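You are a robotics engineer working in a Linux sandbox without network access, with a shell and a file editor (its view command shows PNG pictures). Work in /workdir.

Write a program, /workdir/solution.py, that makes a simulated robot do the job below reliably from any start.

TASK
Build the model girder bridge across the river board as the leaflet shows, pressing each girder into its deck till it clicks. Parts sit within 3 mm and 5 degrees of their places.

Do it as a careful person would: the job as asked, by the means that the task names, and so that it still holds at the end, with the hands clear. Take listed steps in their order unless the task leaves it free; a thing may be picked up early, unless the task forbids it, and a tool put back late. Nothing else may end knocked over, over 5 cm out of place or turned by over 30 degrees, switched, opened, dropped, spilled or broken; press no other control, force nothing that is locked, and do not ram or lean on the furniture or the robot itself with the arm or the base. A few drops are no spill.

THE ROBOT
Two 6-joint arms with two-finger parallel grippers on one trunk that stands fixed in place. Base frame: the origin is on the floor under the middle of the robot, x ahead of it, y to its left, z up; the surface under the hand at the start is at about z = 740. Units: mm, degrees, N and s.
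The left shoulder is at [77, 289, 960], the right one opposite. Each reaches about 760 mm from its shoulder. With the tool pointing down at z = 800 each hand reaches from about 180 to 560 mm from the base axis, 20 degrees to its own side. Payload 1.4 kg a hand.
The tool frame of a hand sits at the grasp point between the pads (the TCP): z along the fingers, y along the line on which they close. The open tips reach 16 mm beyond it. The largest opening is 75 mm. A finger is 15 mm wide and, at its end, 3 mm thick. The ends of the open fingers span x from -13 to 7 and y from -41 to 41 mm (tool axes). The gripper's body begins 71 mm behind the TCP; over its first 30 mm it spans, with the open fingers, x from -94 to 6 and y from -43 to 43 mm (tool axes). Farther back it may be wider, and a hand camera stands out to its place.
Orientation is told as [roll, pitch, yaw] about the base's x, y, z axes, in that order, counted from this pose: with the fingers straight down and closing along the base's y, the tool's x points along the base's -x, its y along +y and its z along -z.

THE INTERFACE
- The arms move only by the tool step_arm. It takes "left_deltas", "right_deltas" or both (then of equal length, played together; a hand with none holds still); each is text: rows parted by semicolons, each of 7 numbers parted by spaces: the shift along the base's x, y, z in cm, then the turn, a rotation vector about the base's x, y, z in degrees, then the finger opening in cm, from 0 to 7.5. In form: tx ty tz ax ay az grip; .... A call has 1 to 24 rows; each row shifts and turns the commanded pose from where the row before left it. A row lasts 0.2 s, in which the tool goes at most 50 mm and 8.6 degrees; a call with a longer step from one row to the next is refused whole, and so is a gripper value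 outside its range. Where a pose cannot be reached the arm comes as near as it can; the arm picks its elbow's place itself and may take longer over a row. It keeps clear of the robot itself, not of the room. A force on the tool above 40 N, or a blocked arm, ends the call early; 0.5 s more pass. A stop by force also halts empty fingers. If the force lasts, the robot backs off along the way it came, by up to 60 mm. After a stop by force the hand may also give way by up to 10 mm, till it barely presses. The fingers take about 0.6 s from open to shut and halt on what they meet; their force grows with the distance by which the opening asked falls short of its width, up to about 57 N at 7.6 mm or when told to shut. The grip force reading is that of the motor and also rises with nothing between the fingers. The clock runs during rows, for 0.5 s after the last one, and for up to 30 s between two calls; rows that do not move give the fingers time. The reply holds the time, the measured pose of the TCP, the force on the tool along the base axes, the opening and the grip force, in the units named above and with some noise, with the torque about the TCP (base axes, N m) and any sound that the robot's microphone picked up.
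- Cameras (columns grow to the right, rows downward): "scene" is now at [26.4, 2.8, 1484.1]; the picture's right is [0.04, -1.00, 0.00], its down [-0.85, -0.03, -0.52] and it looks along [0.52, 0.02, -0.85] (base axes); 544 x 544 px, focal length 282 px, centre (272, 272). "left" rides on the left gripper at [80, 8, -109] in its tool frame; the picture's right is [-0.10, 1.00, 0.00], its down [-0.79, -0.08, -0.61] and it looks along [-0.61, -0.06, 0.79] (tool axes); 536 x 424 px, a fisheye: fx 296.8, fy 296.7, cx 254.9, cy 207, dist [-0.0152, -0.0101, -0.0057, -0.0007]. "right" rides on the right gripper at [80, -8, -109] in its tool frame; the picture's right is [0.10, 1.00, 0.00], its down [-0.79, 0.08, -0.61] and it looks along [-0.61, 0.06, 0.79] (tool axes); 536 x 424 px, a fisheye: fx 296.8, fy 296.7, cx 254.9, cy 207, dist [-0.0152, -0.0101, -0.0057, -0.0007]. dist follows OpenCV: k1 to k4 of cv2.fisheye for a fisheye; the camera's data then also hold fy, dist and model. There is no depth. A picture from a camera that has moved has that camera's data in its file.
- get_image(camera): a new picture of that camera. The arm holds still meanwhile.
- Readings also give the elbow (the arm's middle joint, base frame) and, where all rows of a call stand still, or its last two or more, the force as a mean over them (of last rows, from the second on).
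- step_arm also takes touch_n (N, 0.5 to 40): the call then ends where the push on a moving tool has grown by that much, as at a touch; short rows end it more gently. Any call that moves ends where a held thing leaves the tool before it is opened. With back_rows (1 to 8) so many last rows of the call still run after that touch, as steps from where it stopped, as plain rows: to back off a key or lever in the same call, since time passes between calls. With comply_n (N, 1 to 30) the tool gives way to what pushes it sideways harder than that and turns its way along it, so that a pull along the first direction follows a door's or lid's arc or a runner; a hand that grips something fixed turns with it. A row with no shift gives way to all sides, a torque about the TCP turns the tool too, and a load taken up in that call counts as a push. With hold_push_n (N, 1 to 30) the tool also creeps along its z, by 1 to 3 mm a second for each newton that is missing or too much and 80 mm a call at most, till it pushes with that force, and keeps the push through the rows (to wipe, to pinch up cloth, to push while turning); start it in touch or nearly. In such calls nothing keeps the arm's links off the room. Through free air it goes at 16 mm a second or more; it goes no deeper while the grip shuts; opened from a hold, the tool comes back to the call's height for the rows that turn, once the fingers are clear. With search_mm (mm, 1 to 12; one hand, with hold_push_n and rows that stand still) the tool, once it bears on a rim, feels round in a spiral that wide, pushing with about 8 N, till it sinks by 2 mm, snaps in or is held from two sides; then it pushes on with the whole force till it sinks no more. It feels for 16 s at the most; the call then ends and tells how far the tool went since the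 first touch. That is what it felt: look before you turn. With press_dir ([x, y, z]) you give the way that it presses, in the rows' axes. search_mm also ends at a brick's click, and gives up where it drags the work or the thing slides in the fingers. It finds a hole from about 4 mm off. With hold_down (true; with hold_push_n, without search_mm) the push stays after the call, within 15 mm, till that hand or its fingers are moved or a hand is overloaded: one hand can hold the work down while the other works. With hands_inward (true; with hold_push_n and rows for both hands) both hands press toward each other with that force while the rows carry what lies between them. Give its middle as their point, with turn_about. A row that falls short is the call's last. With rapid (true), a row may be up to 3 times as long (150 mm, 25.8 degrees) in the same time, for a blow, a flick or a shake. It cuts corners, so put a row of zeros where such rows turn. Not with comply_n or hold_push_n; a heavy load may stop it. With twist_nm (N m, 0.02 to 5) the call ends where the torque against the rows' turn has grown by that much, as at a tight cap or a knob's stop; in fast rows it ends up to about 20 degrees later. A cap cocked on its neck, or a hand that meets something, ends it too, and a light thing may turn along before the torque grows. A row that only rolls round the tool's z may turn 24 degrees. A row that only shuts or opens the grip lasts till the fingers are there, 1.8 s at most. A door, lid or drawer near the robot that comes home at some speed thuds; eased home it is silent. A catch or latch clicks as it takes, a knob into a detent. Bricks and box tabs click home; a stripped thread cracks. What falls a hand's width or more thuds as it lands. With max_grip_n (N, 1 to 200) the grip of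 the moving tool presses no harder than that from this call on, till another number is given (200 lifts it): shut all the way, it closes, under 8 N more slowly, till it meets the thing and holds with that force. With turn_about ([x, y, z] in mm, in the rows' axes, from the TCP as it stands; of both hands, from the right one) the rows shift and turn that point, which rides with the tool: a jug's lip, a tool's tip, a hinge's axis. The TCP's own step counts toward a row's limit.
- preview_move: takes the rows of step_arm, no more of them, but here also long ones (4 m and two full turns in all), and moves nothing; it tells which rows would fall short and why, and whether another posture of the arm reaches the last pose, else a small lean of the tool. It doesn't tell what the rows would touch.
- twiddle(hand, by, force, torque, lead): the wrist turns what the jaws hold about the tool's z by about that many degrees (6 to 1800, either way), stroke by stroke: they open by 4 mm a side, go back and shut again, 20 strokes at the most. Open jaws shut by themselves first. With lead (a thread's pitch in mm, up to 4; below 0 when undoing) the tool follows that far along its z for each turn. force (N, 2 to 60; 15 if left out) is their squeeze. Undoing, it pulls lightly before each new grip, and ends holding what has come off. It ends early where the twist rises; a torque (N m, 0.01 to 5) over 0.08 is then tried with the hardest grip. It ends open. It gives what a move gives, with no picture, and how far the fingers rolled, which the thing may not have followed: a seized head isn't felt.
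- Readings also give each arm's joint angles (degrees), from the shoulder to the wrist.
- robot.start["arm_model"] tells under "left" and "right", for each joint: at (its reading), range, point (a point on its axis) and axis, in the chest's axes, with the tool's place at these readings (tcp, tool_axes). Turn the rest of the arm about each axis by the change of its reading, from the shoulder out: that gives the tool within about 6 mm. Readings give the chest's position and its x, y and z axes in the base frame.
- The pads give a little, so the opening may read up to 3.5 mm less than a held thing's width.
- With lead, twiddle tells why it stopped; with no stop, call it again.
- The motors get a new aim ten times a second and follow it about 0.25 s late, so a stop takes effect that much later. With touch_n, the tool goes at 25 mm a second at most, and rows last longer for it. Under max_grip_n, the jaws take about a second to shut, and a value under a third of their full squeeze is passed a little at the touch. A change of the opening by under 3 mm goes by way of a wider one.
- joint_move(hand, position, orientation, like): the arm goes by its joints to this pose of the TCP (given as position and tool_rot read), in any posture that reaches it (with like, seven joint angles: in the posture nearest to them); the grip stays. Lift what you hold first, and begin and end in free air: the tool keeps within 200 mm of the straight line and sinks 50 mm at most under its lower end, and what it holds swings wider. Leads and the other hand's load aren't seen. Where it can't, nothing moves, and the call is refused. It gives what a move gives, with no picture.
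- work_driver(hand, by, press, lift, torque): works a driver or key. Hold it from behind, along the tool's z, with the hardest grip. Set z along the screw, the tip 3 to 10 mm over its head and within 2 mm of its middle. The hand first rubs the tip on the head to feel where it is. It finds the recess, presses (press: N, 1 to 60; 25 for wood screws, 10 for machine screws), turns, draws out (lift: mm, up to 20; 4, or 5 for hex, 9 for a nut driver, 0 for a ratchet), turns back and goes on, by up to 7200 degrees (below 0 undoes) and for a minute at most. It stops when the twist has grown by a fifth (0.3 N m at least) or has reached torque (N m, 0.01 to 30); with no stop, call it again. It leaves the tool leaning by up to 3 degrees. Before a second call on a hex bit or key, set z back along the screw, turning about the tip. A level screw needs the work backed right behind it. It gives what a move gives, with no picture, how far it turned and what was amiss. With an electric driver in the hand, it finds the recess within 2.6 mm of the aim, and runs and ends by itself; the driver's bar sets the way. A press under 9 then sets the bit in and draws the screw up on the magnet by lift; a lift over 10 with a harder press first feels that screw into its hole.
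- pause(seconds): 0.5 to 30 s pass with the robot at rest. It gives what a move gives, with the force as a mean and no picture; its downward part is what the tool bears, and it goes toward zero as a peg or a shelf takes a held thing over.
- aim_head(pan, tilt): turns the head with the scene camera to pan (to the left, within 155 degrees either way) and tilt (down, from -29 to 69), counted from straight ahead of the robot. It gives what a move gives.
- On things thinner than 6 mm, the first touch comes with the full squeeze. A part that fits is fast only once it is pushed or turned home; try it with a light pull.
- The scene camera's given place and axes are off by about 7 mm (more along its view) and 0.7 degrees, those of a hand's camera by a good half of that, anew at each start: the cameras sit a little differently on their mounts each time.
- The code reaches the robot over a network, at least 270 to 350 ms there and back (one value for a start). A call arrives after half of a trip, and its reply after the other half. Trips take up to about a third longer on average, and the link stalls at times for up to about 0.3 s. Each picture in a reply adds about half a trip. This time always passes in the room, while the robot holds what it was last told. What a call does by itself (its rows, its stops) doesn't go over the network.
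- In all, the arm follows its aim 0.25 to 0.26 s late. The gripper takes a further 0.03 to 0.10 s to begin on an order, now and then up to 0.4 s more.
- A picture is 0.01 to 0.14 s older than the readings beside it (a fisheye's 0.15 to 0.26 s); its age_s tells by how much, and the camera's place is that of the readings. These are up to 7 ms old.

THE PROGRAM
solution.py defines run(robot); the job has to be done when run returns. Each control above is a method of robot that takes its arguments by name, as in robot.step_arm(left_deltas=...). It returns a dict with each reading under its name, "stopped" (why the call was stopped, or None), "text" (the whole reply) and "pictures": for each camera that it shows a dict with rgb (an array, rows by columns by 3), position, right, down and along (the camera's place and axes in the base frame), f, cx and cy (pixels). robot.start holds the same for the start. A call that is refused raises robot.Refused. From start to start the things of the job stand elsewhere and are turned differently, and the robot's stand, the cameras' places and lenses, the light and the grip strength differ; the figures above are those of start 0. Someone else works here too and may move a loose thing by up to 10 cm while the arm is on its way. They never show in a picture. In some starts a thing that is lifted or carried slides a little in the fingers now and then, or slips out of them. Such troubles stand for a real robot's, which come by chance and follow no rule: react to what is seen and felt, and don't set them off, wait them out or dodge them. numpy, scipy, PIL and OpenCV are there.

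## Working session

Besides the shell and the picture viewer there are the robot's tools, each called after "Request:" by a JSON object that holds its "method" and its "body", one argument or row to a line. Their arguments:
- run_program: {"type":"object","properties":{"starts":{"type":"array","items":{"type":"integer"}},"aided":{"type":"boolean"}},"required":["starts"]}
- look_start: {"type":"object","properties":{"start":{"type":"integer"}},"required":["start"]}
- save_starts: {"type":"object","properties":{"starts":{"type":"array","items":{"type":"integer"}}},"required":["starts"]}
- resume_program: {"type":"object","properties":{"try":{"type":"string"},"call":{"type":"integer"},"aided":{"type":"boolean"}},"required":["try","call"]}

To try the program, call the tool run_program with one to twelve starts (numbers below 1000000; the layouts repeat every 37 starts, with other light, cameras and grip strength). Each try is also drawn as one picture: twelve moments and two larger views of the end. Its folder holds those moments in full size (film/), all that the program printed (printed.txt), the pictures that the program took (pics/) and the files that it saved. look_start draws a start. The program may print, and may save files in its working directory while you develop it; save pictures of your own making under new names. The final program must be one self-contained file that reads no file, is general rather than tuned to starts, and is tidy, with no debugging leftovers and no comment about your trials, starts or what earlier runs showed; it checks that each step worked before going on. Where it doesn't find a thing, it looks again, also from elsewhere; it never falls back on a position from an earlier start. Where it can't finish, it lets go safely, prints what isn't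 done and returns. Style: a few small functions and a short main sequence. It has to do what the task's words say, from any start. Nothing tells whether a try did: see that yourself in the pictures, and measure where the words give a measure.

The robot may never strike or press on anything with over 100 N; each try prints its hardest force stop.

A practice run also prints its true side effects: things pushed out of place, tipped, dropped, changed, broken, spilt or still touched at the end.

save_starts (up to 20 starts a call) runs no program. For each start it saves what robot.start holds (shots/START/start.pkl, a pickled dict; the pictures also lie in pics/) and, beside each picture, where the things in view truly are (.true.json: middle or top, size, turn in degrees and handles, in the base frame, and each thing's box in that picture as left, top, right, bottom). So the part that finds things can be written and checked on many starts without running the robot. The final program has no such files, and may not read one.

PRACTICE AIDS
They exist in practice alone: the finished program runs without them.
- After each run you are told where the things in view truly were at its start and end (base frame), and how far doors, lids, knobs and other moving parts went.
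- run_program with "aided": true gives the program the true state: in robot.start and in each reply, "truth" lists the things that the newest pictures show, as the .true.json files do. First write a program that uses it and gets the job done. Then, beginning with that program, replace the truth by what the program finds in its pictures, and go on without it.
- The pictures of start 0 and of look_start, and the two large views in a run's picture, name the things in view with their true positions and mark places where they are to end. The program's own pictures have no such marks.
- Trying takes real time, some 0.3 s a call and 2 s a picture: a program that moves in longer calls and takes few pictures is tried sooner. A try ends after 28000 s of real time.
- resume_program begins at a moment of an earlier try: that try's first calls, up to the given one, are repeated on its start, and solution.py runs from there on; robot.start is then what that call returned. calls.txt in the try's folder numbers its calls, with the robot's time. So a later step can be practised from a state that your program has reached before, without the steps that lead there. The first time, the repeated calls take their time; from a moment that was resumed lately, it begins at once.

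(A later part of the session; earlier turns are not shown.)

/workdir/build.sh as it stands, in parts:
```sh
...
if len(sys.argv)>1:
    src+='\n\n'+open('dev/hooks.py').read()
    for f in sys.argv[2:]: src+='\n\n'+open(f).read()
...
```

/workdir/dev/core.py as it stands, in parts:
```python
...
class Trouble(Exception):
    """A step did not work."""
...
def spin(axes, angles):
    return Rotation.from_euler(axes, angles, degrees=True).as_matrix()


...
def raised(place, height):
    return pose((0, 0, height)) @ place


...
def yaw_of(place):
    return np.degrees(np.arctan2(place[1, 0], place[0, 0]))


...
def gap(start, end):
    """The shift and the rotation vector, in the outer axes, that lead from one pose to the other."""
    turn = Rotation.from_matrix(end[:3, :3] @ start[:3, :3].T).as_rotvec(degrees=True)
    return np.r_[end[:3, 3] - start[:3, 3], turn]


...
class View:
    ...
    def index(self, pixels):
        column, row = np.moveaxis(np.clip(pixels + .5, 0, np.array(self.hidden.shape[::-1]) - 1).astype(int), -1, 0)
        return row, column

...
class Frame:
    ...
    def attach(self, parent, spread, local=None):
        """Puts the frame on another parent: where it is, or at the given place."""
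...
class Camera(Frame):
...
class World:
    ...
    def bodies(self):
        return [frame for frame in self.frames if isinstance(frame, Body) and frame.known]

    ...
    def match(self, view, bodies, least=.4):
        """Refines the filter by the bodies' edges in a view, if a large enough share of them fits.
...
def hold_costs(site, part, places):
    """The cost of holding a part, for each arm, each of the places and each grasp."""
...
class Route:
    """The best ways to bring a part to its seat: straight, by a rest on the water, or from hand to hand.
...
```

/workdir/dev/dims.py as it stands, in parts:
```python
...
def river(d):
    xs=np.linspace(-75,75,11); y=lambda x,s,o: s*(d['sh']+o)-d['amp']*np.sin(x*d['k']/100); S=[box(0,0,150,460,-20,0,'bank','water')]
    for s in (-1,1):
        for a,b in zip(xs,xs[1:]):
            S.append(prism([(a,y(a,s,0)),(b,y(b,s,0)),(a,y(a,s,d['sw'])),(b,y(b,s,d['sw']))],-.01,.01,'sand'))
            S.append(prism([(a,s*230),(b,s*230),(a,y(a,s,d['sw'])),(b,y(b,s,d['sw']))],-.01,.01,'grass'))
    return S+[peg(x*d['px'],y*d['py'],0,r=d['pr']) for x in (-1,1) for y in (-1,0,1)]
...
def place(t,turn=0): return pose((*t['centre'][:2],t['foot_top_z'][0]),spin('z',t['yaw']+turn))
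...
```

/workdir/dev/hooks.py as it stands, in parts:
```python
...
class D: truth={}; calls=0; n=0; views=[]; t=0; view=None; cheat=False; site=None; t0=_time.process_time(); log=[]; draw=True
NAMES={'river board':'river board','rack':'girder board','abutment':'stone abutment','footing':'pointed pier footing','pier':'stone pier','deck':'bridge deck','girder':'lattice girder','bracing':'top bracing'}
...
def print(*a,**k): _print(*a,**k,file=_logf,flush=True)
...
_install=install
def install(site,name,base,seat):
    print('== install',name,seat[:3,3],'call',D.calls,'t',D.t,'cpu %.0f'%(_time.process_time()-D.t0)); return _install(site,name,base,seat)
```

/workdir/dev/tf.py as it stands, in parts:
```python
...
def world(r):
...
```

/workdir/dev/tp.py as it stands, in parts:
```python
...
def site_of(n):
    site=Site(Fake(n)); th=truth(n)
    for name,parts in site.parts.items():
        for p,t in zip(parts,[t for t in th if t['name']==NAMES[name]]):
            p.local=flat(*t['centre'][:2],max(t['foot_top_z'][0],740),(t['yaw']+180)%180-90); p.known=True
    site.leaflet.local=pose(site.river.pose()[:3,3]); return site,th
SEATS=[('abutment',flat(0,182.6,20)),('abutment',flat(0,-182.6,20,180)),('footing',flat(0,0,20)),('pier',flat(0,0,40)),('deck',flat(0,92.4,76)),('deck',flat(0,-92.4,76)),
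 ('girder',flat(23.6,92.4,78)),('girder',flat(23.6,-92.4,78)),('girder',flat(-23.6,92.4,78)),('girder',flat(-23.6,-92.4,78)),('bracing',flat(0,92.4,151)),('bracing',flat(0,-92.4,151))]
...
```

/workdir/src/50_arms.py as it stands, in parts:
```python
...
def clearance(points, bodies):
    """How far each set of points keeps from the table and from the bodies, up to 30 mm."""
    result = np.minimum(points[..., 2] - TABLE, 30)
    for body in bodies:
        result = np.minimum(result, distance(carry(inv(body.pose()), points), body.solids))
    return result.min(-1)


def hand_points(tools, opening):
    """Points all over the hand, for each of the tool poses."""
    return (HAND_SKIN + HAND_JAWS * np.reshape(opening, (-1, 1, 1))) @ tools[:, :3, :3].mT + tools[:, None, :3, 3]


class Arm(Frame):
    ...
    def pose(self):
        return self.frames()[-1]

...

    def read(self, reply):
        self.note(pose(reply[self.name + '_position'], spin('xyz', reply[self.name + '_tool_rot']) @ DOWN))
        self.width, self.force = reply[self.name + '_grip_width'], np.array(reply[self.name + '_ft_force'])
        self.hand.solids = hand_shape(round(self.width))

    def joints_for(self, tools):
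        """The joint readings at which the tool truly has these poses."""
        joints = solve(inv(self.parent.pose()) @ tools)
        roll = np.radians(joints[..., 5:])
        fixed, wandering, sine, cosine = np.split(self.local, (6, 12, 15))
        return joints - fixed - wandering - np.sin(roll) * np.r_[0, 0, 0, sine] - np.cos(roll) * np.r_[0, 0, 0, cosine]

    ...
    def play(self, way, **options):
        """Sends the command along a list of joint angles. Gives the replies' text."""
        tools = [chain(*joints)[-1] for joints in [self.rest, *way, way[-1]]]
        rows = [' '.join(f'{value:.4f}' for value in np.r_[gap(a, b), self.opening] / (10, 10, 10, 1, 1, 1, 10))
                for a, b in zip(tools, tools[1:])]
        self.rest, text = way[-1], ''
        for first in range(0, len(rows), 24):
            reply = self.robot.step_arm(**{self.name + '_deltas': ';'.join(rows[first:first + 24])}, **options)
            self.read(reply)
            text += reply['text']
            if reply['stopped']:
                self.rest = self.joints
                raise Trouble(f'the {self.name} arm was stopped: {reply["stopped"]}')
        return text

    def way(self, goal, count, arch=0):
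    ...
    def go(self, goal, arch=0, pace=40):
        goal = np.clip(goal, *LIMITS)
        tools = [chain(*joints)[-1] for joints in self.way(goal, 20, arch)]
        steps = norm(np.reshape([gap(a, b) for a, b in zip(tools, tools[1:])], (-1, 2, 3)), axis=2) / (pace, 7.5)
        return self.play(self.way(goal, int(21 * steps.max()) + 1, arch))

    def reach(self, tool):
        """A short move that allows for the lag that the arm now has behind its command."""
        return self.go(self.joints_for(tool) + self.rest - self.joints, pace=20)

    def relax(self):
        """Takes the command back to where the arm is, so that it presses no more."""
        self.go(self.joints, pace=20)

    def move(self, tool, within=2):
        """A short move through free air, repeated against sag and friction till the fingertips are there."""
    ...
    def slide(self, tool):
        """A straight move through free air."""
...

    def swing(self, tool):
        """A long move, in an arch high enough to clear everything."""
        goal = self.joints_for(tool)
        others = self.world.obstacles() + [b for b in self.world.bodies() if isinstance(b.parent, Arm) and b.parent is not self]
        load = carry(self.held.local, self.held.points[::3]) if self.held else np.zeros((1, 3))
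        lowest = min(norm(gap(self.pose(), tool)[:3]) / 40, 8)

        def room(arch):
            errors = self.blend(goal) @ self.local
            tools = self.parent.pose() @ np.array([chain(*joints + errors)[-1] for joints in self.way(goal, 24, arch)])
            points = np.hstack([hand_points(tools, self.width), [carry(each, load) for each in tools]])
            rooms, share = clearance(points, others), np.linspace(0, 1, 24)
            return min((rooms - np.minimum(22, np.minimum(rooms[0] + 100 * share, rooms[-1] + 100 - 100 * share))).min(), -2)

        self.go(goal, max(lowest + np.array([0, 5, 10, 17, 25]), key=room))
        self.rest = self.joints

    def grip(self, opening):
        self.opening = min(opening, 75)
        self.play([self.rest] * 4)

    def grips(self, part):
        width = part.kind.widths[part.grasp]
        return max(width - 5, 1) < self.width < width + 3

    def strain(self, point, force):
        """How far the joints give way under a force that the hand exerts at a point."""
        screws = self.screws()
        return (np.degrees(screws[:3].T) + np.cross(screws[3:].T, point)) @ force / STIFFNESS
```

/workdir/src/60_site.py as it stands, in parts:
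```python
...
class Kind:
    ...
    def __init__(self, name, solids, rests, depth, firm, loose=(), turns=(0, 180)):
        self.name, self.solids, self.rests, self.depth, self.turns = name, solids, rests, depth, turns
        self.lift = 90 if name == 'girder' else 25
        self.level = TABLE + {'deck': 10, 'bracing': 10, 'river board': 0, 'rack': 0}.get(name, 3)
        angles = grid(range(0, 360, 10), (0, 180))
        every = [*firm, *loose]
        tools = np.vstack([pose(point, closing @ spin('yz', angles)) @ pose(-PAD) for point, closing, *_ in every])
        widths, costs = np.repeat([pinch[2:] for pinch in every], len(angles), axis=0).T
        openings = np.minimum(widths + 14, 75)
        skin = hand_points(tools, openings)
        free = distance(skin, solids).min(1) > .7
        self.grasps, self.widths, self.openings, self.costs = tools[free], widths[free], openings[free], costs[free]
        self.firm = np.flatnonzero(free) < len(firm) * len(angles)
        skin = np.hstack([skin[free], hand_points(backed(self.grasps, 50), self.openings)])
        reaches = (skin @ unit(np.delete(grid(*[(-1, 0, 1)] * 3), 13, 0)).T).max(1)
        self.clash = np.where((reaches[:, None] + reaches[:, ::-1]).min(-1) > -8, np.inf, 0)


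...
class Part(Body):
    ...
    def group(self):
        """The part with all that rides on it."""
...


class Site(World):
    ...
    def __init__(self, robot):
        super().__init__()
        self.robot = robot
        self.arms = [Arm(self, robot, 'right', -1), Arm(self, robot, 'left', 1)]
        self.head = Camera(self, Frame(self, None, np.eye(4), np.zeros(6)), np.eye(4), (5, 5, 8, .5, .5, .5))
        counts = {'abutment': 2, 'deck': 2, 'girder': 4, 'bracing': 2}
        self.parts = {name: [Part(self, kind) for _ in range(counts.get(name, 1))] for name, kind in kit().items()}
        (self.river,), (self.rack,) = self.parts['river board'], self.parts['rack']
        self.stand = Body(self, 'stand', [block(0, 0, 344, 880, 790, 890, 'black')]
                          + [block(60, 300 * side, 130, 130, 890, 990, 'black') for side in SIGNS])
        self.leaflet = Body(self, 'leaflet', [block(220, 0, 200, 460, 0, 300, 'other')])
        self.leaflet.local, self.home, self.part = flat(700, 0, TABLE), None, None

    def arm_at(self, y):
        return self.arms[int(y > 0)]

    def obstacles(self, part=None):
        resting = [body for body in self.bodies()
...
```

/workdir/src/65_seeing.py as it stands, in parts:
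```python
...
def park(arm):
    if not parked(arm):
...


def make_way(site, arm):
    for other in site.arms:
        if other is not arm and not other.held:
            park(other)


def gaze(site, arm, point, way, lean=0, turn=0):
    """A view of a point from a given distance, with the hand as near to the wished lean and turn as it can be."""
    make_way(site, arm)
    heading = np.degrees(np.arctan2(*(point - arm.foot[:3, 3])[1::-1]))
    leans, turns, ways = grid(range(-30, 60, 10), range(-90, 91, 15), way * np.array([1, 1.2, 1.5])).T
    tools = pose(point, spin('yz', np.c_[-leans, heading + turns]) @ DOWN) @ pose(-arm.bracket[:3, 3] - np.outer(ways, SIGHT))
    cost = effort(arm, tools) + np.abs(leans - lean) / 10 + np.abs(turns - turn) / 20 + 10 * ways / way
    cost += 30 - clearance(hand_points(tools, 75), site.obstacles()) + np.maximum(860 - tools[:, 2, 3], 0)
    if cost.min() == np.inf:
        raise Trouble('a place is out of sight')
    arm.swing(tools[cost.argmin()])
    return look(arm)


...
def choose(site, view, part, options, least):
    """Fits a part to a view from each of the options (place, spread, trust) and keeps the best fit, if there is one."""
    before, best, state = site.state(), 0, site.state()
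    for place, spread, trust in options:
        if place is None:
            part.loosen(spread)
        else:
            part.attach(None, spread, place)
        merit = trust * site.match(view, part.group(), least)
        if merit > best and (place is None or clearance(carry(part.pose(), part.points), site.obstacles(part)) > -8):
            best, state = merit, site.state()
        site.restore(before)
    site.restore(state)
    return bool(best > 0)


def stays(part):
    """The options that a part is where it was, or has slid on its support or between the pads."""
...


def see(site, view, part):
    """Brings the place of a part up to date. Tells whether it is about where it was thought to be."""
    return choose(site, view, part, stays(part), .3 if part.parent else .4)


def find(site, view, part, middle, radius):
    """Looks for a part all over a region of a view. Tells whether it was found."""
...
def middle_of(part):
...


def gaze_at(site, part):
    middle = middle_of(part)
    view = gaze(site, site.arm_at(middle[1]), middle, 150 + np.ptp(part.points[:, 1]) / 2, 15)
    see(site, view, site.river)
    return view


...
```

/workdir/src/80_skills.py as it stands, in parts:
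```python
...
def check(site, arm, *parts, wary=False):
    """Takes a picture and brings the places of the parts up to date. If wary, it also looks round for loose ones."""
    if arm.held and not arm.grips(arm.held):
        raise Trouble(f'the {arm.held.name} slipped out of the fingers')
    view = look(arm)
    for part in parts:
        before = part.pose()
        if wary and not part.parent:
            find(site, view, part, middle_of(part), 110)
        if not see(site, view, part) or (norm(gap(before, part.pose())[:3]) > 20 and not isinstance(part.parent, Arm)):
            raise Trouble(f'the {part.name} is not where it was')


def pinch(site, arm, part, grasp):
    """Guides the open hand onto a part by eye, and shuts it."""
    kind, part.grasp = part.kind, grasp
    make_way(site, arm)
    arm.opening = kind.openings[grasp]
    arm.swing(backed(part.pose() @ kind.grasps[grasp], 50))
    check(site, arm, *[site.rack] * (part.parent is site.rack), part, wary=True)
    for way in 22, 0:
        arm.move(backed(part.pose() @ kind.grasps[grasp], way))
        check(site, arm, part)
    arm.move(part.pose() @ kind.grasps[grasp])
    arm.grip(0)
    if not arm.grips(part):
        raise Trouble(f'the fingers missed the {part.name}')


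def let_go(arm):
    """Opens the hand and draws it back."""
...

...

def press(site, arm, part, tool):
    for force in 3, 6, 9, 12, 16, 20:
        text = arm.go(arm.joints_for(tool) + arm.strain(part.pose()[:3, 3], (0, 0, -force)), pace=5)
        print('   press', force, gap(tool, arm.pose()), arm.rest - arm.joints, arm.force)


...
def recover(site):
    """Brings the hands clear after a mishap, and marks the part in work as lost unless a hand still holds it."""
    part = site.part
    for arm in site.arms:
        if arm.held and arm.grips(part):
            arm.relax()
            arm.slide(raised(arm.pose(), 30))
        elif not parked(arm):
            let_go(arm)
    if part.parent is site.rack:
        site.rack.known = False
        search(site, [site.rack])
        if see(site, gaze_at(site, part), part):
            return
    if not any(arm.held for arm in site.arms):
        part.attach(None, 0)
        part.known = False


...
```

View /workdir/v/a.png

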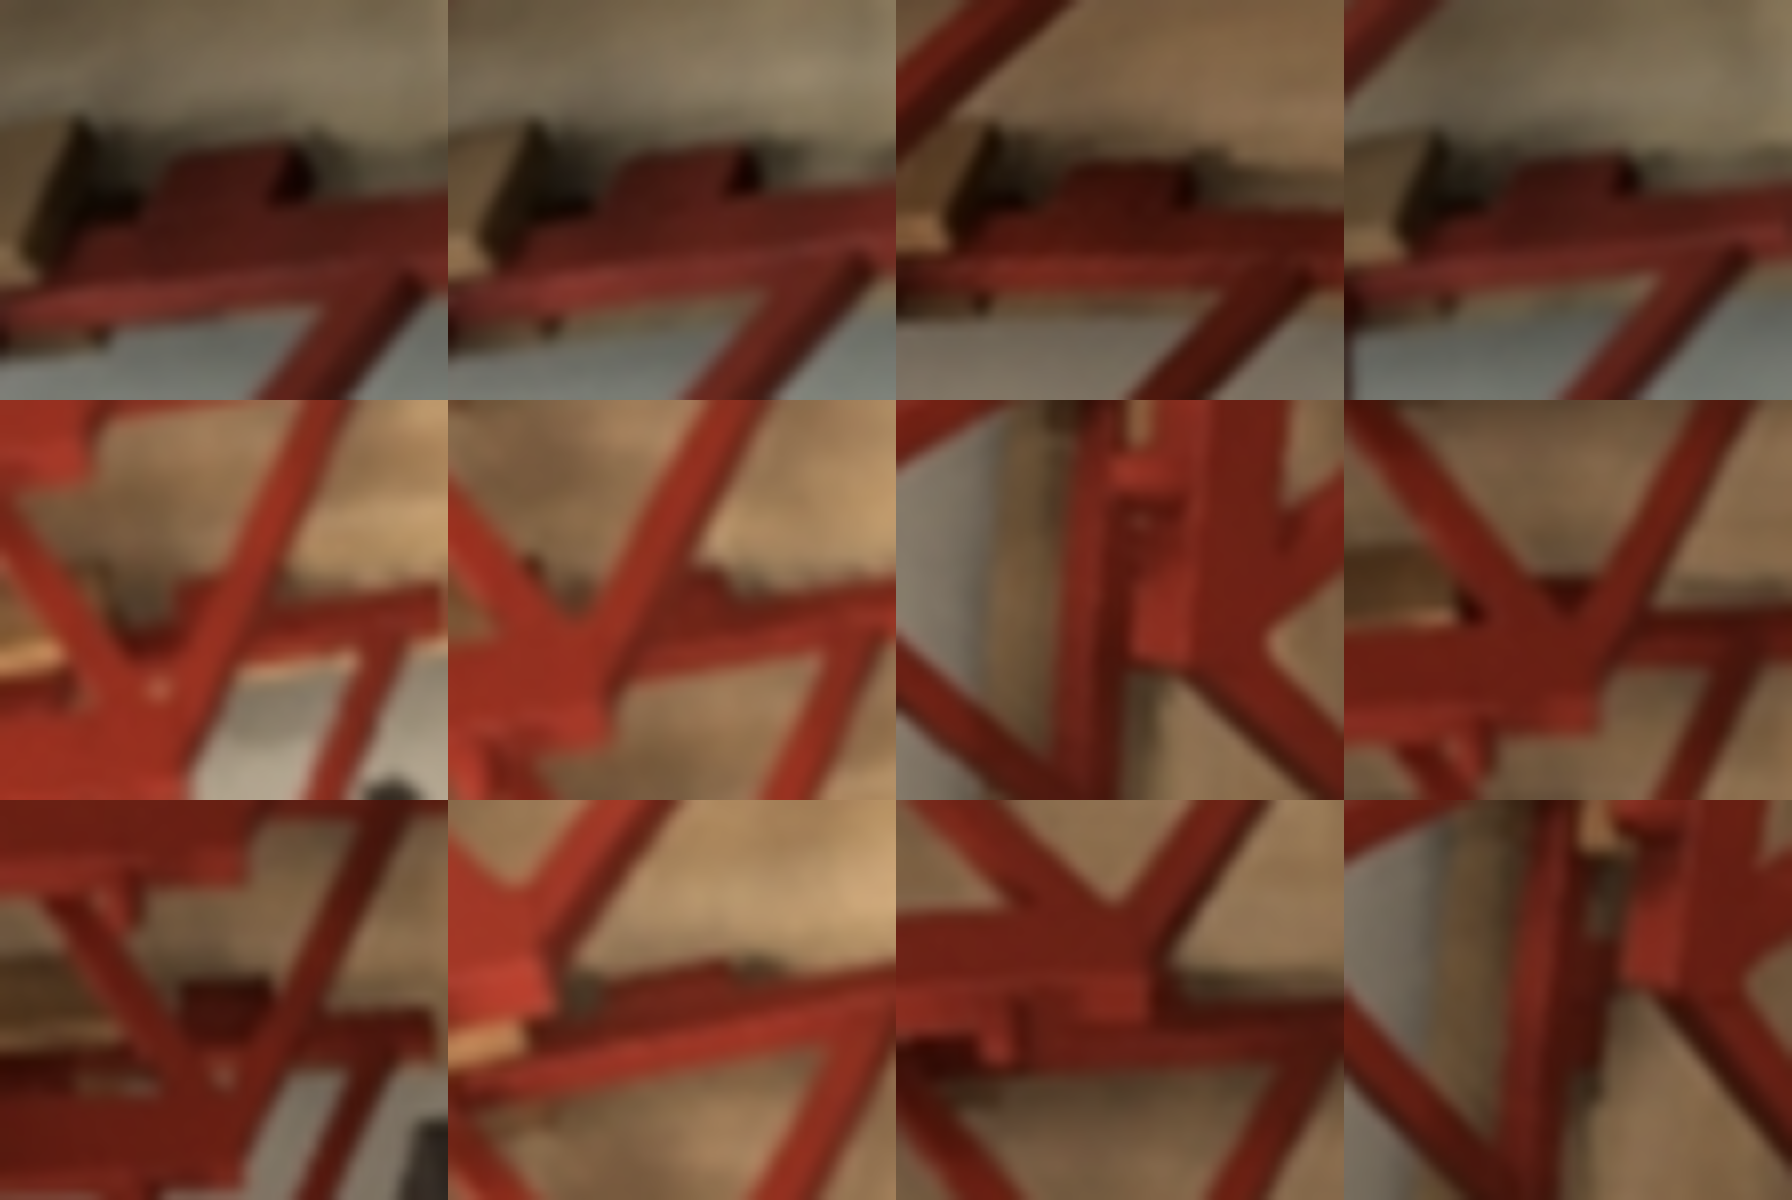

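```bash
cd /workdir && python - <<'E'
def sub(f,a,b,n=1):
    s=open(f).read(); assert s.count(a)>=1,(f,a); open(f,'w').write(s.replace(a,b))
f='src/50_arms.py'
sub(f,'''        """Sends the command along a list of joint angles. Gives the replies' text."""''','''        """Sends the command along a list of joint angles."""''')
sub(f,'''        self.rest, text = way[-1], \'\'
''','''        self.rest = way[-1]
''')
sub(f,'''            self.read(reply)
            text += reply['text']
''','''            self.world.read(reply)
''')
sub(f,'''{reply["stopped"]}')
        return text
''','''{reply["stopped"]}')
''')
sub(f,"        return self.play(self.way(goal, int(21","        self.play(self.way(goal, int(21")
sub(f,"        return self.go(self.joints_for(tool) + self.rest","        self.go(self.joints_for(tool) + self.rest")
sub(f,"""        others = self.world.obstacles() + [b for b in self.world.bodies() if isinstance(b.parent, Arm) and b.parent is not self]
""","""        others = self.obstacles()
""")
sub(f,'''    def swing(self, tool):''','''    def obstacles(self):
        return self.world.obstacles() + [body for body in self.world.bodies() if body.parent is self.other]

    def swing(self, tool):''')
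sub(f,'''    def grip(self, opening):
        self.opening = min(opening, 75)
        self.play([self.rest] * 4)
''','''    def grip(self, opening, force=200):
        self.opening = min(opening, 75)
        self.play([self.rest] * 4, max_grip_n=force)
''')
f='src/60_site.py'
sub(f,"""        self.lift = 90 if name == 'girder' else 25
""","""        self.lift, self.squeeze = (90, 200) if name == 'girder' else (25, 22)
""")
sub(f,"""        self.head = Camera(""","""        self.arms[1].other, self.arms[0].other = self.arms
        self.clicks = 0
        self.head = Camera(""")
sub(f,'''    def arm_at(self, y):''','''    def read(self, reply):
        self.clicks += 'snap' in reply['text'] or 'click' in reply['text']
        for arm in self.arms:
            arm.read(reply)

    def arm_at(self, y):''')
f='src/65_seeing.py'
sub(f,'''def make_way(site, arm):
    for other in site.arms:
        if other is not arm and not other.held:
            park(other)
''','''def make_way(arm):
    if not arm.other.held:
        park(arm.other)
''')
sub(f,"def gaze(site, arm,","def gaze(arm,")
sub(f,"    make_way(site, arm)","    make_way(arm)")
sub(f,"clearance(hand_points(tools, 75), site.obstacles())","clearance(hand_points(tools, 75), arm.obstacles())")
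sub(f,"""    arm.swing(tools[cost.argmin()])
""","""    arm.opening = 75
    arm.swing(tools[cost.argmin()])
""")
sub(f,"gaze(site, site.arm_at","gaze(site.arm_at")
sub(f,"merit = trust * site.match(view, part.group(), least)","merit = site.match(view, part.group(), least)\n        merit -= (1 - trust) * (merit + 20)")
sub(f,'''    return choose(site, view, part, stays(part), .3 if part.parent else .4)''','''    return choose(site, view, part, stays(part), .3 if part.parent else .4)''')
sub('src/90_job.py',"gaze(site, arm,","gaze(arm,")
f='src/80_skills.py'
s=open(f).read()
a=s.index('def press('); b=s.index('def install(')
s=s[:a]+'''def watch(site, arm, part):
    """Brings the other hand's camera to where it sees a held girder from the side, as the hand's own cannot."""
    view = gaze(arm.other, middle_of(part), 270, 30)
    see(site, view, site.river)
    if not see(site, view, part):
        raise Trouble(f'the {part.name} is not seen in the hand')


def pushing(arm, part, tool, force):
    """The command under which a held part at this tool pose presses down with a force."""
    return arm.joints_for(tool) + arm.strain((tool @ part.local)[:3, 3], (0, 0, -force))


def lower(site, arm, part, base, place, depth, eyes):
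    """One try at lowering a held part onto its place, guided by eye. Gives how far off the part is then."""
    def tool(height):
        return base.pose() @ raised(place, height) @ inv(part.local)

    arm.slide(tool(depth + 9))
    for eye in eyes:
        check(site, eye, *dict.fromkeys([site.river, base, part]))
    for height in 6, 3.5, 1.5:
        arm.move(tool(depth + height), 99)
    print('   hover', gap(place, inv(base.pose()) @ part.pose()))
    if part.name == 'girder':
        arm.play(np.linspace(arm.rest, pushing(arm, part, tool(depth - 3), 2), 5)[1:])
    else:
        arm.go(arm.joints_for(tool(-4)), pace=3)
    check(site, eyes[0], *dict.fromkeys([site.river, base, part]))
    miss = gap(place, inv(base.pose()) @ part.pose())
    print('   down', miss, arm.rest - arm.joints, arm.force)
    return miss


def press(site, arm, part, tool, clicks):
    """Presses a girder down, harder and harder, till it clicks."""
    for force in 3, 6, 10, 15, 22:
        if site.clicks > clicks:
            return True
        arm.go(pushing(arm, part, tool, force), pace=5)
        print('   press', force, gap(tool, arm.pose()), arm.rest - arm.joints, arm.force)
    return site.clicks > clicks


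def set_down(site, arm, part, base, place, depth):
    """Lowers a held part onto a place on a base, and lets go when it is down."""
    def tool(height):
        return base.pose() @ raised(place, height) @ inv(part.local)

    girder, eyes, clicks = part.name == 'girder', [arm], site.clicks
    make_way(arm)
    arm.swing(tool(depth + part.kind.lift))
    check(site, arm, site.river, *[part] * (not girder), wary=True)
    if girder:
        arm.slide(tool(depth + 28))
        watch(site, arm, part)
        eyes = [arm.other, arm]
    for _ in range(10):
        miss = lower(site, arm, part, base, place, depth, eyes)
        if miss[2] < 2.5 if not girder else miss[2] < 6.5 and press(site, arm, part, tool(0), clicks):
            break
        arm.relax()
    else:
        raise Trouble(f'the {part.name} does not go onto its place')
    hold = part.local
    part.attach(site.river, 1, inv(site.river.pose()) @ base.pose() @ place if girder else None)
    let_go(arm)
    try:
        check(site, eyes[0], site.river, part)
    except Trouble:
        arm.grip(0, part.kind.squeeze)
        if arm.grips(part):
            arm.held = part
            part.attach(arm, 3, hold)
        raise
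    miss = gap(place, inv(base.pose()) @ part.pose())
    print('   left', miss)
    if norm(miss[:3]) > 3 or norm(miss[3:]) > 3:
        raise Trouble(f'the {part.name} does not sit right')


'''+s[b:]
s=s.replace('make_way(site, arm)','make_way(arm)').replace("    arm.grip(0)\n","    arm.grip(0, kind.squeeze)\n")
s=s.replace('''    if arm.held and not arm.grips(arm.held):
        raise Trouble(f'the {arm.held.name} slipped out of the fingers')
''','''    if any(each.held and not each.grips(each.held) for each in site.arms):
        raise Trouble(f'the {site.part.name} slipped out of the fingers')
''')
s=s.replace('''            check(site, arm, part)
            costs = meeting''','''            watch(site, arm, part)
            costs = meeting''')
s=s.replace('''    if not any(arm.held for arm in site.arms):
        part.attach(None, 0)
        part.known = False
''','''    if not any(arm.held for arm in site.arms):
        part.attach(None, 2)
        part.known = find(site, gaze_at(site, part), part, middle_of(part), 120)
''')
open(f,'w').write(s)
f='dev/hooks.py'
s=open(f).read()
s+='''
class Abort(Exception): pass
_recover=recover; D.troubles=0
def recover(site):
    D.troubles+=1
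    print('   TRUTH',[(t['centre'],t['yaw'],t['tilt']) for t in D.truth if t['name']==NAMES[site.part.name]])
    if D.troubles>5 or D.calls>950: raise Abort('too many troubles')
    _recover(site)
    print('   TRUTH',[(t['centre'],t['yaw'],t['tilt']) for t in D.truth if t['name']==NAMES[site.part.name]])
_search=search; D.lost=0
def search(site,parts):
    try: _search(site,parts)
    except Trouble as t:
        if 'not found' in str(t): raise Abort(str(t))
        raise
'''
open(f,'w').write(s)
E
cat > dev/t5.py <<'E'
# experiment: compare ways to engage the girder's tabs
_lower=lower; D.exp=0
def engage(site,arm,part,base,place,eyes,mode):
    P=lambda:base.pose()@place
    tz=inv(P())[:3,:3]@arm.pose()[:3,2]; sy=np.sign(tz[1]); sx=np.sign(place[0,3]*place[0,0])
    roll,pitch,a,b={0:(0,0,0,0),1:(0,0,0,2.),2:(5,1.,1.5,2.)}[mode]
    tilt=spin('xy',(-pitch*sy,roll*sx))
    def tool(x,y,z,t=1): return P()@pose((x*sx,y*sy,z),spin('xy',(-pitch*sy*t,roll*sx*t)))@inv(part.local)
    arm.slide(tool(-a,-b,17))
    for eye in eyes: check(site,eye,site.river,part)
    for h in 6,3.5,1.5: arm.move(tool(-a,-b,8+h+pitch),99)
    hov=gap(np.eye(4),inv(P())@part.pose())*[sx,sy,1,-sy,sx,1]
    if mode==0: keys=[(pushing(arm,part,tool(0,0,5),2),4)]
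    if mode==1: keys=[(pushing(arm,part,tool(0,-b,7),1.5),3),(pushing(arm,part,tool(0,2.5,7),1.5),6),(pushing(arm,part,tool(0,0,5),2),3)]
    if mode==2: keys=[(pushing(arm,part,tool(-a,-b,8),1.5),3),(pushing(arm,part,tool(4,2.5,7),1.5),8),(pushing(arm,part,tool(0,0,5,0),2),5)]
    way=[arm.rest]
    for q,n in keys: way+=list(np.linspace(way[-1],q,n+1)[1:])
    arm.play(way[1:])
    check(site,eyes[0],site.river,part)
    miss=gap(np.eye(4),inv(P())@part.pose())*[sx,sy,1,-sy,sx,1]
    print('   EXP',mode,'hover',hov,'down',miss,'tabs',miss[2]+np.array([1,-1])*.96*miss[3],'clicks',site.clicks,arm.force, 'lean',tz)
    return miss
def lower(site,arm,part,base,place,depth,eyes):
    if part.name=='girder':
        c=site.clicks; D.exp+=1
        for i in range(6 if D.exp<5 else 0):
            miss=engage(site,arm,part,base,place,eyes,(i+D.exp)%3)
            if site.clicks>c: return miss
            arm.relax()
    return _lower(site,arm,part,base,place,depth,eyes)
E
./build.sh dev dev/t5.py && cd dev && cat > tr.py <<'E'
from tp import *
for n in map(int,sys.argv[1:]):
    site,th=site_of(n); x0=site.river.local[0,3]; R=site.river.local
    if x0>560:
        pull=x0-max(550,x0-85); R[0,3]-=pull
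        for p in site.parts['deck']+site.parts['bracing']:
            pass
        db=[t for t in th if t['name']=='deck board']
        g=(x0-75-230*abs(np.sin(np.radians(yaw_of(R))))*.9-(db[0]['centre'][0]+80)) if db else 30
        for p in site.parts['deck']+site.parts['bracing']: p.local[0,3]-=max(0,pull-g)
    used={k:list(v) for k,v in site.parts.items()}; out=''
    for name,seat in SEATS:
        t=time.time(); ps=used[name]
        if not ps[0].known: out+=' %s?'%name[:3]; continue
        r=Route(site,ps[0],site.river,seat)
        cs=[hold_costs(site,p,p.pose()[None])[:,0]+r.onward if p.known else np.full((2,2),np.inf) for p in ps]; k=int(np.argmin([c.min() for c in cs])); p=ps.pop(k); a,g=np.unravel_index(cs[k].argmin(),cs[k].shape)
        out+=' %s %.0f%s%s'%(name[:3],cs[k].min(),'RL'[a],r.stops[r.options[a,:,g].argmin()][0][0]); p.attach(site.river,0,seat); p.known=True
    print(n,out,flush=True)
E
timeout 500 python tr.py 1 24 26 9 5
```

```text
1  abu 0Ls abu 11Lr foo 4Ls pie 2Ls dec 1Ls dec 3Rs gir 17Rm gir 21Rm gir infRs gir 9Rs bra 1Ls bra 27Rm
24  abu 0Ls abu 16Lr foo 3Ls pie 0Ls dec 3Ls dec 5Rs gir 18Rs gir 2Rs gir 18Rm gir 34Rm bra 5Ls bra 2Rs
26  abu 0Ls abu 10Lr foo 2Ls pie 0Ls dec 3Ls dec 28Lm gir 23Lm gir 2Rs gir 24Lm gir 1Rs bra 26Lm bra 4Ls
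9  abu 0Ls abu 16Lr foo 5Ls pie 0Rs dec 2Ls dec 3Rs gir 24Rm gir 33Rm gir 7Rs gir 28Rm bra 8Rs bra 6Rs
5  abu 0Ls abu 10Lr foo 4Rs pie 0Ls dec 1Ls dec 3Rs gir 21Rm gir 3Rs gir 13Rs gir 34Rm bra 4Ls bra 2Rs
```

Request:
{"method": "run_program", "body": {
  "starts": [4,5,13,22],
  "aided": true
}}

```text
start 4: the program crashed; ended at 919 s after 406 calls; force stops 0; side effects: bridge girder1 is still touched; picture: runs/021_start4/film.png
truly, at the start (base frame, mm): river board middle [452.0, -23.0, 755.0], turned -89.0 degrees; stone abutment middle [409.0, 295.0, 779.0], turned 103.0 degrees; stone abutment middle [573.0, 371.0, 773.0], turned 29.0 degrees; pointed pier footing middle [221.0, 416.0, 759.0], turned -136.0 degrees; stone pier middle [320.0, 427.0, 766.0], turned 11.0 degrees; top bracing middle [197.0, -94.0, 757.0], turned -91.0 degrees; top bracing middle [198.0, 56.0, 757.0], turned -91.0 degrees; bridge deck middle [282.0, -127.0, 760.0], turned -91.0 degrees; bridge deck middle [284.0, 89.0, 760.0], turned -91.0 degrees; lattice girder middle [301.0, -378.0, 787.0], turned -92.0 degrees; lattice girder middle [351.0, -380.0, 787.0], turned -92.0 degrees; lattice girder middle [400.0, -382.0, 787.0], turned -92.0 degrees; lattice girder middle [450.0, -384.0, 787.0], turned -92.0 degrees; masonry board middle [345.0, 320.0, 743.0], turned -90.0 degrees; girder board middle [376.0, -381.0, 750.0], turned -92.0 degrees; deck board middle [240.0, -19.0, 746.0], turned -91.0 degrees
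truly, at the end (base frame, mm): river board middle [452.0, -23.0, 755.0], turned -89.0 degrees; stone abutment middle [457.0, -205.0, 793.0], turned -89.0 degrees; stone abutment middle [449.0, 159.0, 793.0], turned 91.0 degrees; pointed pier footing middle [453.0, -22.0, 774.0], turned -89.0 degrees; stone pier middle [453.0, -22.0, 802.0], turned -89.0 degrees; top bracing middle [197.0, -94.0, 757.0], turned -91.0 degrees; top bracing middle [198.0, 56.0, 757.0], turned -91.0 degrees; bridge deck middle [451.0, 69.0, 823.0], turned -89.0 degrees; bridge deck middle [455.0, -102.0, 943.0], turned -87.0 degrees; lattice girder middle [480.0, -99.0, 977.0], turned 93.0 degrees; lattice girder middle [351.0, -380.0, 787.0], turned -92.0 degrees; lattice girder middle [400.0, -382.0, 787.0], turned -92.0 degrees; lattice girder middle [450.0, -384.0, 787.0], turned -92.0 degrees; bridge leaflet middle [688.0, -94.0, 873.0], turned -94.0 degrees; masonry board middle [345.0, 320.0, 743.0], turned -90.0 degrees; deck board middle [240.0, -19.0, 746.0], turned -91.0 degrees
calls 406 t 918.6 cpu 213
Traceback (most recent call last):
  File "solution.py", line 1251, in build
    placed[waiting[0]] = install(site, *jobs[waiting[0]])
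                         ~~~~~~~^^^^^^^^^^^^^^^^^^^^^^^^^
  File "solution.py", line 1434, in install
    print('== install',name,seat[:3,3],'call',D.calls,'t',D.t,'cpu %.0f'%(_time.process_time()-D.t0)); return _install(site,name,base,seat)
                                                                                                              ~~~~~~~~^^^^^^^^^^^^^^^^^^^^^
  File "solution.py", line 1211, in install
    set_down(site, arm, part, base, place, part.kind.depth)
    ~~~~~~~~^^^^^^^^^^^^^^^^^^^^^^^^^^^^^^^^^^^^^^^^^^^^^^^
  File "solution.py", line 1165, in set_down
    check(site, arm, site.river, *[part] * (not girder), wary=True)
    ~~~~~^^^^^^^^^^^^^^^^^^^^^^^^^^^^^^^^^^^^^^^^^^^^^^^^^^^^^^^^^^
  File "solution.py", line 1068, in check
    raise Trouble(f'the {part.name} is not where it was')
<run_path>.Trouble: the river board is not where it was

During handling of the above exception, another exception occurred:

Traceback (most recent call last):
  File "solution.py", line 1426, in run
    try: (globals().get('trial') or _run)(robot)
         ~~~~~~~~~~~~~~~~~~~~~~~~~~~~~~~~^^^^^^^
  File "solution.py", line 1334, in run
    build(site, [('girder', deck, flat(x * np.sign(deck.local[0, 0]), 0, 2)) for deck in decks])
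    ~~~~~^^^^^^^^^^^^^^^^^^^^^^^^^^^^^^^^^^^^^^^^^^^^^^^^^^^^^^^^^^^^^^^^^^^^^^^^^^^^^^^^^^^^^^^
  File "solution.py", line 1255, in build
    recover(site)
    ~~~~~~~^^^^^^
  File "solution.py", line 1441, in recover
    if D.troubles>5 or D.calls>950: raise Abort('too many troubles')
                                    ^^^^^^^^^^^^^^^^^^^^^^^^^^^^^^^^
<run_path>.Abort: too many troubles

start 5: the program crashed; ended at 677 s after 307 calls; force stops 0; side effects: bridge deck1 is still touched; picture: runs/021_start5/film.png
truly, at the start (base frame, mm): river board middle [594.0, -20.0, 755.0], turned -92.0 degrees; stone abutment middle [473.0, 492.0, 773.0], turned 11.0 degrees; stone abutment middle [398.0, 307.0, 779.0], turned 122.0 degrees; pointed pier footing middle [299.0, 284.0, 754.0], turned -16.0 degrees; stone pier middle [679.0, 266.0, 762.0], turned 71.0 degrees; top bracing middle [342.0, -95.0, 757.0], turned -90.0 degrees; top bracing middle [342.0, 55.0, 757.0], turned -90.0 degrees; bridge deck middle [428.0, -128.0, 760.0], turned -90.0 degrees; bridge deck middle [428.0, 88.0, 760.0], turned -90.0 degrees; lattice girder middle [453.0, -373.0, 787.0], turned -91.0 degrees; lattice girder middle [503.0, -374.0, 787.0], turned -91.0 degrees; lattice girder middle [553.0, -375.0, 787.0], turned -91.0 degrees; lattice girder middle [603.0, -375.0, 787.0], turned -91.0 degrees; deck board middle [385.0, -20.0, 746.0], turned -90.0 degrees; masonry board middle [495.0, 320.0, 743.0], turned -90.0 degrees; girder board middle [528.0, -374.0, 750.0], turned -91.0 degrees
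truly, at the end (base frame, mm): river board middle [548.0, -24.0, 755.0], turned -91.0 degrees; stone abutment middle [544.0, -206.0, 793.0], turned -91.0 degrees; stone abutment middle [553.0, 158.0, 793.0], turned 89.0 degrees; pointed pier footing middle [549.0, -23.0, 774.0], turned -91.0 degrees; stone pier middle [549.0, -24.0, 802.0], turned 89.0 degrees; top bracing middle [342.0, -95.0, 757.0], turned -90.0 degrees; top bracing middle [342.0, 55.0, 757.0], turned -90.0 degrees; bridge deck middle [553.0, 68.0, 842.0], turned -91.0 degrees; bridge deck middle [547.0, -116.0, 823.0], turned -92.0 degrees; lattice girder middle [453.0, -373.0, 787.0], turned -91.0 degrees; lattice girder middle [503.0, -374.0, 787.0], turned -91.0 degrees; lattice girder middle [553.0, -375.0, 787.0], turned -91.0 degrees; lattice girder middle [603.0, -375.0, 787.0], turned -91.0 degrees; deck board middle [385.0, -20.0, 746.0], turned -90.0 degrees; masonry board middle [495.0, 320.0, 743.0], turned -90.0 degrees; bridge leaflet middle [829.0, -49.0, 873.0], turned -91.0 degrees
calls 307 t 676.7 cpu 167
Traceback (most recent call last):
  File "solution.py", line 1251, in build
    placed[waiting[0]] = install(site, *jobs[waiting[0]])
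                         ~~~~~~~^^^^^^^^^^^^^^^^^^^^^^^^^
  File "solution.py", line 1434, in install
    print('== install',name,seat[:3,3],'call',D.calls,'t',D.t,'cpu %.0f'%(_time.process_time()-D.t0)); return _install(site,name,base,seat)
                                                                                                              ~~~~~~~~^^^^^^^^^^^^^^^^^^^^^
  File "solution.py", line 1211, in install
    set_down(site, arm, part, base, place, part.kind.depth)
    ~~~~~~~~^^^^^^^^^^^^^^^^^^^^^^^^^^^^^^^^^^^^^^^^^^^^^^^
  File "solution.py", line 1171, in set_down
    miss = lower(site, arm, part, base, place, depth, eyes)
  File "solution.py", line 1481, in lower
    return _lower(site,arm,part,base,place,depth,eyes)
  File "solution.py", line 1133, in lower
    check(site, eye, *dict.fromkeys([site.river, base, part]))
    ~~~~~^^^^^^^^^^^^^^^^^^^^^^^^^^^^^^^^^^^^^^^^^^^^^^^^^^^^^
  File "solution.py", line 1068, in check
    raise Trouble(f'the {part.name} is not where it was')
<run_path>.Trouble: the river board is not where it was

During handling of the above exception, another exception occurred:

Traceback (most recent call last):
  File "solution.py", line 1426, in run
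    try: (globals().get('trial') or _run)(robot)
         ~~~~~~~~~~~~~~~~~~~~~~~~~~~~~~~~^^^^^^^
  File "solution.py", line 1332, in run
    decks = build(site, [('deck', river, flat(0, 92.2 * sign, 76)) for sign in SIGNS])
  File "solution.py", line 1255, in build
    recover(site)
    ~~~~~~~^^^^^^
  File "solution.py", line 1441, in recover
    if D.troubles>5 or D.calls>950: raise Abort('too many troubles')
                                    ^^^^^^^^^^^^^^^^^^^^^^^^^^^^^^^^
<run_path>.Abort: too many troubles

start 13: the program crashed; ended at 758 s after 344 calls; force stops 0; side effects: bridge girder2 is still touched; picture: runs/021_start13/film.png
truly, at the start (base frame, mm): river board middle [501.0, -14.0, 755.0], turned -90.0 degrees; stone abutment middle [293.0, 438.0, 773.0], turned 68.0 degrees; stone abutment middle [476.0, 437.0, 776.0], turned 5.0 degrees; pointed pier footing middle [463.0, 283.0, 760.0], turned -115.0 degrees; stone pier middle [589.0, 339.0, 762.0], turned 139.0 degrees; top bracing middle [242.0, -95.0, 757.0], turned -90.0 degrees; top bracing middle [242.0, 55.0, 757.0], turned -90.0 degrees; bridge deck middle [328.0, -128.0, 760.0], turned -90.0 degrees; bridge deck middle [267.0, 263.0, 753.0], turned -118.0 degrees; lattice girder middle [348.0, -391.0, 787.0], turned -87.0 degrees; lattice girder middle [398.0, -388.0, 787.0], turned -87.0 degrees; lattice girder middle [448.0, -386.0, 787.0], turned -87.0 degrees; lattice girder middle [498.0, -383.0, 787.0], turned -87.0 degrees; deck board middle [285.0, -20.0, 746.0], turned -90.0 degrees; girder board middle [423.0, -387.0, 750.0], turned -87.0 degrees; masonry board middle [395.0, 320.0, 743.0], turned -90.0 degrees
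truly, at the end (base frame, mm): river board middle [501.0, -14.0, 755.0], turned -90.0 degrees; stone abutment middle [501.0, 168.0, 793.0], turned 90.0 degrees; stone abutment middle [501.0, -196.0, 793.0], turned -90.0 degrees; pointed pier footing middle [501.0, -14.0, 774.0], turned -90.0 degrees; stone pier middle [502.0, -15.0, 802.0], turned 90.0 degrees; top bracing middle [242.0, -95.0, 757.0], turned -90.0 degrees; top bracing middle [242.0, 55.0, 757.0], turned -90.0 degrees; bridge deck middle [502.0, -106.0, 823.0], turned -90.0 degrees; bridge deck middle [502.0, 77.0, 823.0], turned -90.0 degrees; lattice girder middle [525.0, -106.0, 859.0], turned 90.0 degrees; lattice girder middle [523.0, 80.0, 887.0], turned 90.0 degrees; lattice girder middle [448.0, -386.0, 787.0], turned -87.0 degrees; lattice girder middle [498.0, -383.0, 787.0], turned -87.0 degrees; bridge leaflet middle [717.0, 2.0, 873.0], turned -83.0 degrees; deck board middle [285.0, -20.0, 746.0], turned -90.0 degrees; masonry board middle [395.0, 320.0, 743.0], turned -90.0 degrees
calls 343 t 755.9 cpu 194
Traceback (most recent call last):
  File "solution.py", line 1426, in run
    try: (globals().get('trial') or _run)(robot)
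         ~~~~~~~~~~~~~~~~~~~~~~~~~~~~~~~~^^^^^^^
  File "solution.py", line 1334, in run
    build(site, [('girder', deck, flat(x * np.sign(deck.local[0, 0]), 0, 2)) for deck in decks])
    ~~~~~^^^^^^^^^^^^^^^^^^^^^^^^^^^^^^^^^^^^^^^^^^^^^^^^^^^^^^^^^^^^^^^^^^^^^^^^^^^^^^^^^^^^^^^
  File "solution.py", line 1251, in build
    placed[waiting[0]] = install(site, *jobs[waiting[0]])
                         ~~~~~~~^^^^^^^^^^^^^^^^^^^^^^^^^
  File "solution.py", line 1434, in install
    print('== install',name,seat[:3,3],'call',D.calls,'t',D.t,'cpu %.0f'%(_time.process_time()-D.t0)); return _install(site,name,base,seat)
                                                                                                              ~~~~~~~~^^^^^^^^^^^^^^^^^^^^^
  File "solution.py", line 1211, in install
    set_down(site, arm, part, base, place, part.kind.depth)
    ~~~~~~~~^^^^^^^^^^^^^^^^^^^^^^^^^^^^^^^^^^^^^^^^^^^^^^^
  File "solution.py", line 1171, in set_down
    miss = lower(site, arm, part, base, place, depth, eyes)
  File "solution.py", line 1478, in lower
    miss=engage(site,arm,part,base,place,eyes,(i+D.exp)%3)
  File "solution.py", line 1460, in engage
    arm.slide(tool(-a,-b,17))
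    ~~~~~~~~~^^^^^^^^^^^^^^^^
  File "solution.py", line 721, in slide
    self.play(np.clip(self.joints_for(np.array(tools)) + self.rest - self.joints, *LIMITS))
    ~~~~~~~~~^^^^^^^^^^^^^^^^^^^^^^^^^^^^^^^^^^^^^^^^^^^^^^^^^^^^^^^^^^^^^^^^^^^^^^^^^^^^^^
  File "solution.py", line 681, in play
    reply = self.robot.step_arm(**{self.name + '_deltas': ';'.join(rows[first:first + 24])}, **options)
  File "solution.py", line 1351, in call
    r=getattr(s.r,name)(**k); D.calls+=1; D.t=r.get('t',D.t)
Refused: row 1 steps farther than a row can; nothing moved

start 22: the program crashed; ended at 1205 s after 520 calls; force stops 0; side effects: bridge girder4 is still touched; picture: runs/021_start22/film.png
truly, at the start (base frame, mm): river board middle [530.0, 75.0, 755.0], turned -89.0 degrees; stone abutment middle [517.0, 373.0, 779.0], turned -90.0 degrees; stone abutment middle [337.0, 451.0, 779.0], turned 8.0 degrees; pointed pier footing middle [414.0, 391.0, 760.0], turned -177.0 degrees; stone pier middle [377.0, 568.0, 762.0], turned -150.0 degrees; top bracing middle [290.0, 1.0, 757.0], turned -89.0 degrees; top bracing middle [288.0, 151.0, 757.0], turned -89.0 degrees; bridge deck middle [381.0, -55.0, 760.0], turned -101.0 degrees; bridge deck middle [373.0, 186.0, 760.0], turned -89.0 degrees; lattice girder middle [386.0, -293.0, 787.0], turned -89.0 degrees; lattice girder middle [436.0, -292.0, 787.0], turned -89.0 degrees; lattice girder middle [486.0, -291.0, 787.0], turned -89.0 degrees; lattice girder middle [536.0, -290.0, 787.0], turned -89.0 degrees; deck board middle [332.0, 77.0, 746.0], turned -89.0 degrees; girder board middle [461.0, -291.0, 750.0], turned -89.0 degrees; masonry board middle [445.0, 420.0, 743.0], turned -90.0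 degrees
truly, at the end (base frame, mm): river board middle [530.0, 75.0, 755.0], turned -89.0 degrees; stone abutment middle [526.0, 257.0, 793.0], turned 91.0 degrees; stone abutment middle [534.0, -106.0, 793.0], turned -89.0 degrees; pointed pier footing middle [531.0, 75.0, 774.0], turned 91.0 degrees; stone pier middle [531.0, 76.0, 802.0], turned 90.0 degrees; top bracing middle [292.0, 2.0, 757.0], turned -89.0 degrees; top bracing middle [289.0, 152.0, 757.0], turned -89.0 degrees; bridge deck middle [529.0, 168.0, 823.0], turned -88.0 degrees; bridge deck middle [533.0, -17.0, 823.0], turned -89.0 degrees; lattice girder middle [557.0, -16.0, 859.0], turned -89.0 degrees; lattice girder middle [553.0, 169.0, 859.0], turned -89.0 degrees; lattice girder middle [510.0, -17.0, 859.0], turned -89.0 degrees; lattice girder middle [506.0, 167.0, 875.0], turned -88.0 degrees; deck board middle [333.0, 78.0, 746.0], turned -89.0 degrees; bridge leaflet middle [751.0, 14.0, 873.0], turned -94.0 degrees; masonry board middle [445.0, 420.0, 743.0], turned -90.0 degrees
calls 520 t 1203.8 cpu 294
Traceback (most recent call last):
  File "solution.py", line 1251, in build
    placed[waiting[0]] = install(site, *jobs[waiting[0]])
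                         ~~~~~~~^^^^^^^^^^^^^^^^^^^^^^^^^
  File "solution.py", line 1434, in install
    print('== install',name,seat[:3,3],'call',D.calls,'t',D.t,'cpu %.0f'%(_time.process_time()-D.t0)); return _install(site,name,base,seat)
                                                                                                              ~~~~~~~~^^^^^^^^^^^^^^^^^^^^^
  File "solution.py", line 1211, in install
    set_down(site, arm, part, base, place, part.kind.depth)
    ~~~~~~~~^^^^^^^^^^^^^^^^^^^^^^^^^^^^^^^^^^^^^^^^^^^^^^^
  File "solution.py", line 1171, in set_down
    miss = lower(site, arm, part, base, place, depth, eyes)
  File "solution.py", line 1481, in lower
    return _lower(site,arm,part,base,place,depth,eyes)
  File "solution.py", line 1133, in lower
    check(site, eye, *dict.fromkeys([site.river, base, part]))
    ~~~~~^^^^^^^^^^^^^^^^^^^^^^^^^^^^^^^^^^^^^^^^^^^^^^^^^^^^^
  File "solution.py", line 1068, in check
    raise Trouble(f'the {part.name} is not where it was')
<run_path>.Trouble: the deck is not where it was

During handling of the above exception, another exception occurred:

Traceback (most recent call last):
  File "solution.py", line 1426, in run
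    try: (globals().get('trial') or _run)(robot)
         ~~~~~~~~~~~~~~~~~~~~~~~~~~~~~~~~^^^^^^^
  File "solution.py", line 1334, in run
    build(site, [('girder', deck, flat(x * np.sign(deck.local[0, 0]), 0, 2)) for deck in decks])
    ~~~~~^^^^^^^^^^^^^^^^^^^^^^^^^^^^^^^^^^^^^^^^^^^^^^^^^^^^^^^^^^^^^^^^^^^^^^^^^^^^^^^^^^^^^^^
  File "solution.py", line 1255, in build
    recover(site)
    ~~~~~~~^^^^^^
  File "solution.py", line 1441, in recover
    if D.troubles>5 or D.calls>950: raise Abort('too many troubles')
                                    ^^^^^^^^^^^^^^^^^^^^^^^^^^^^^^^^
<run_path>.Abort: too many troubles
```

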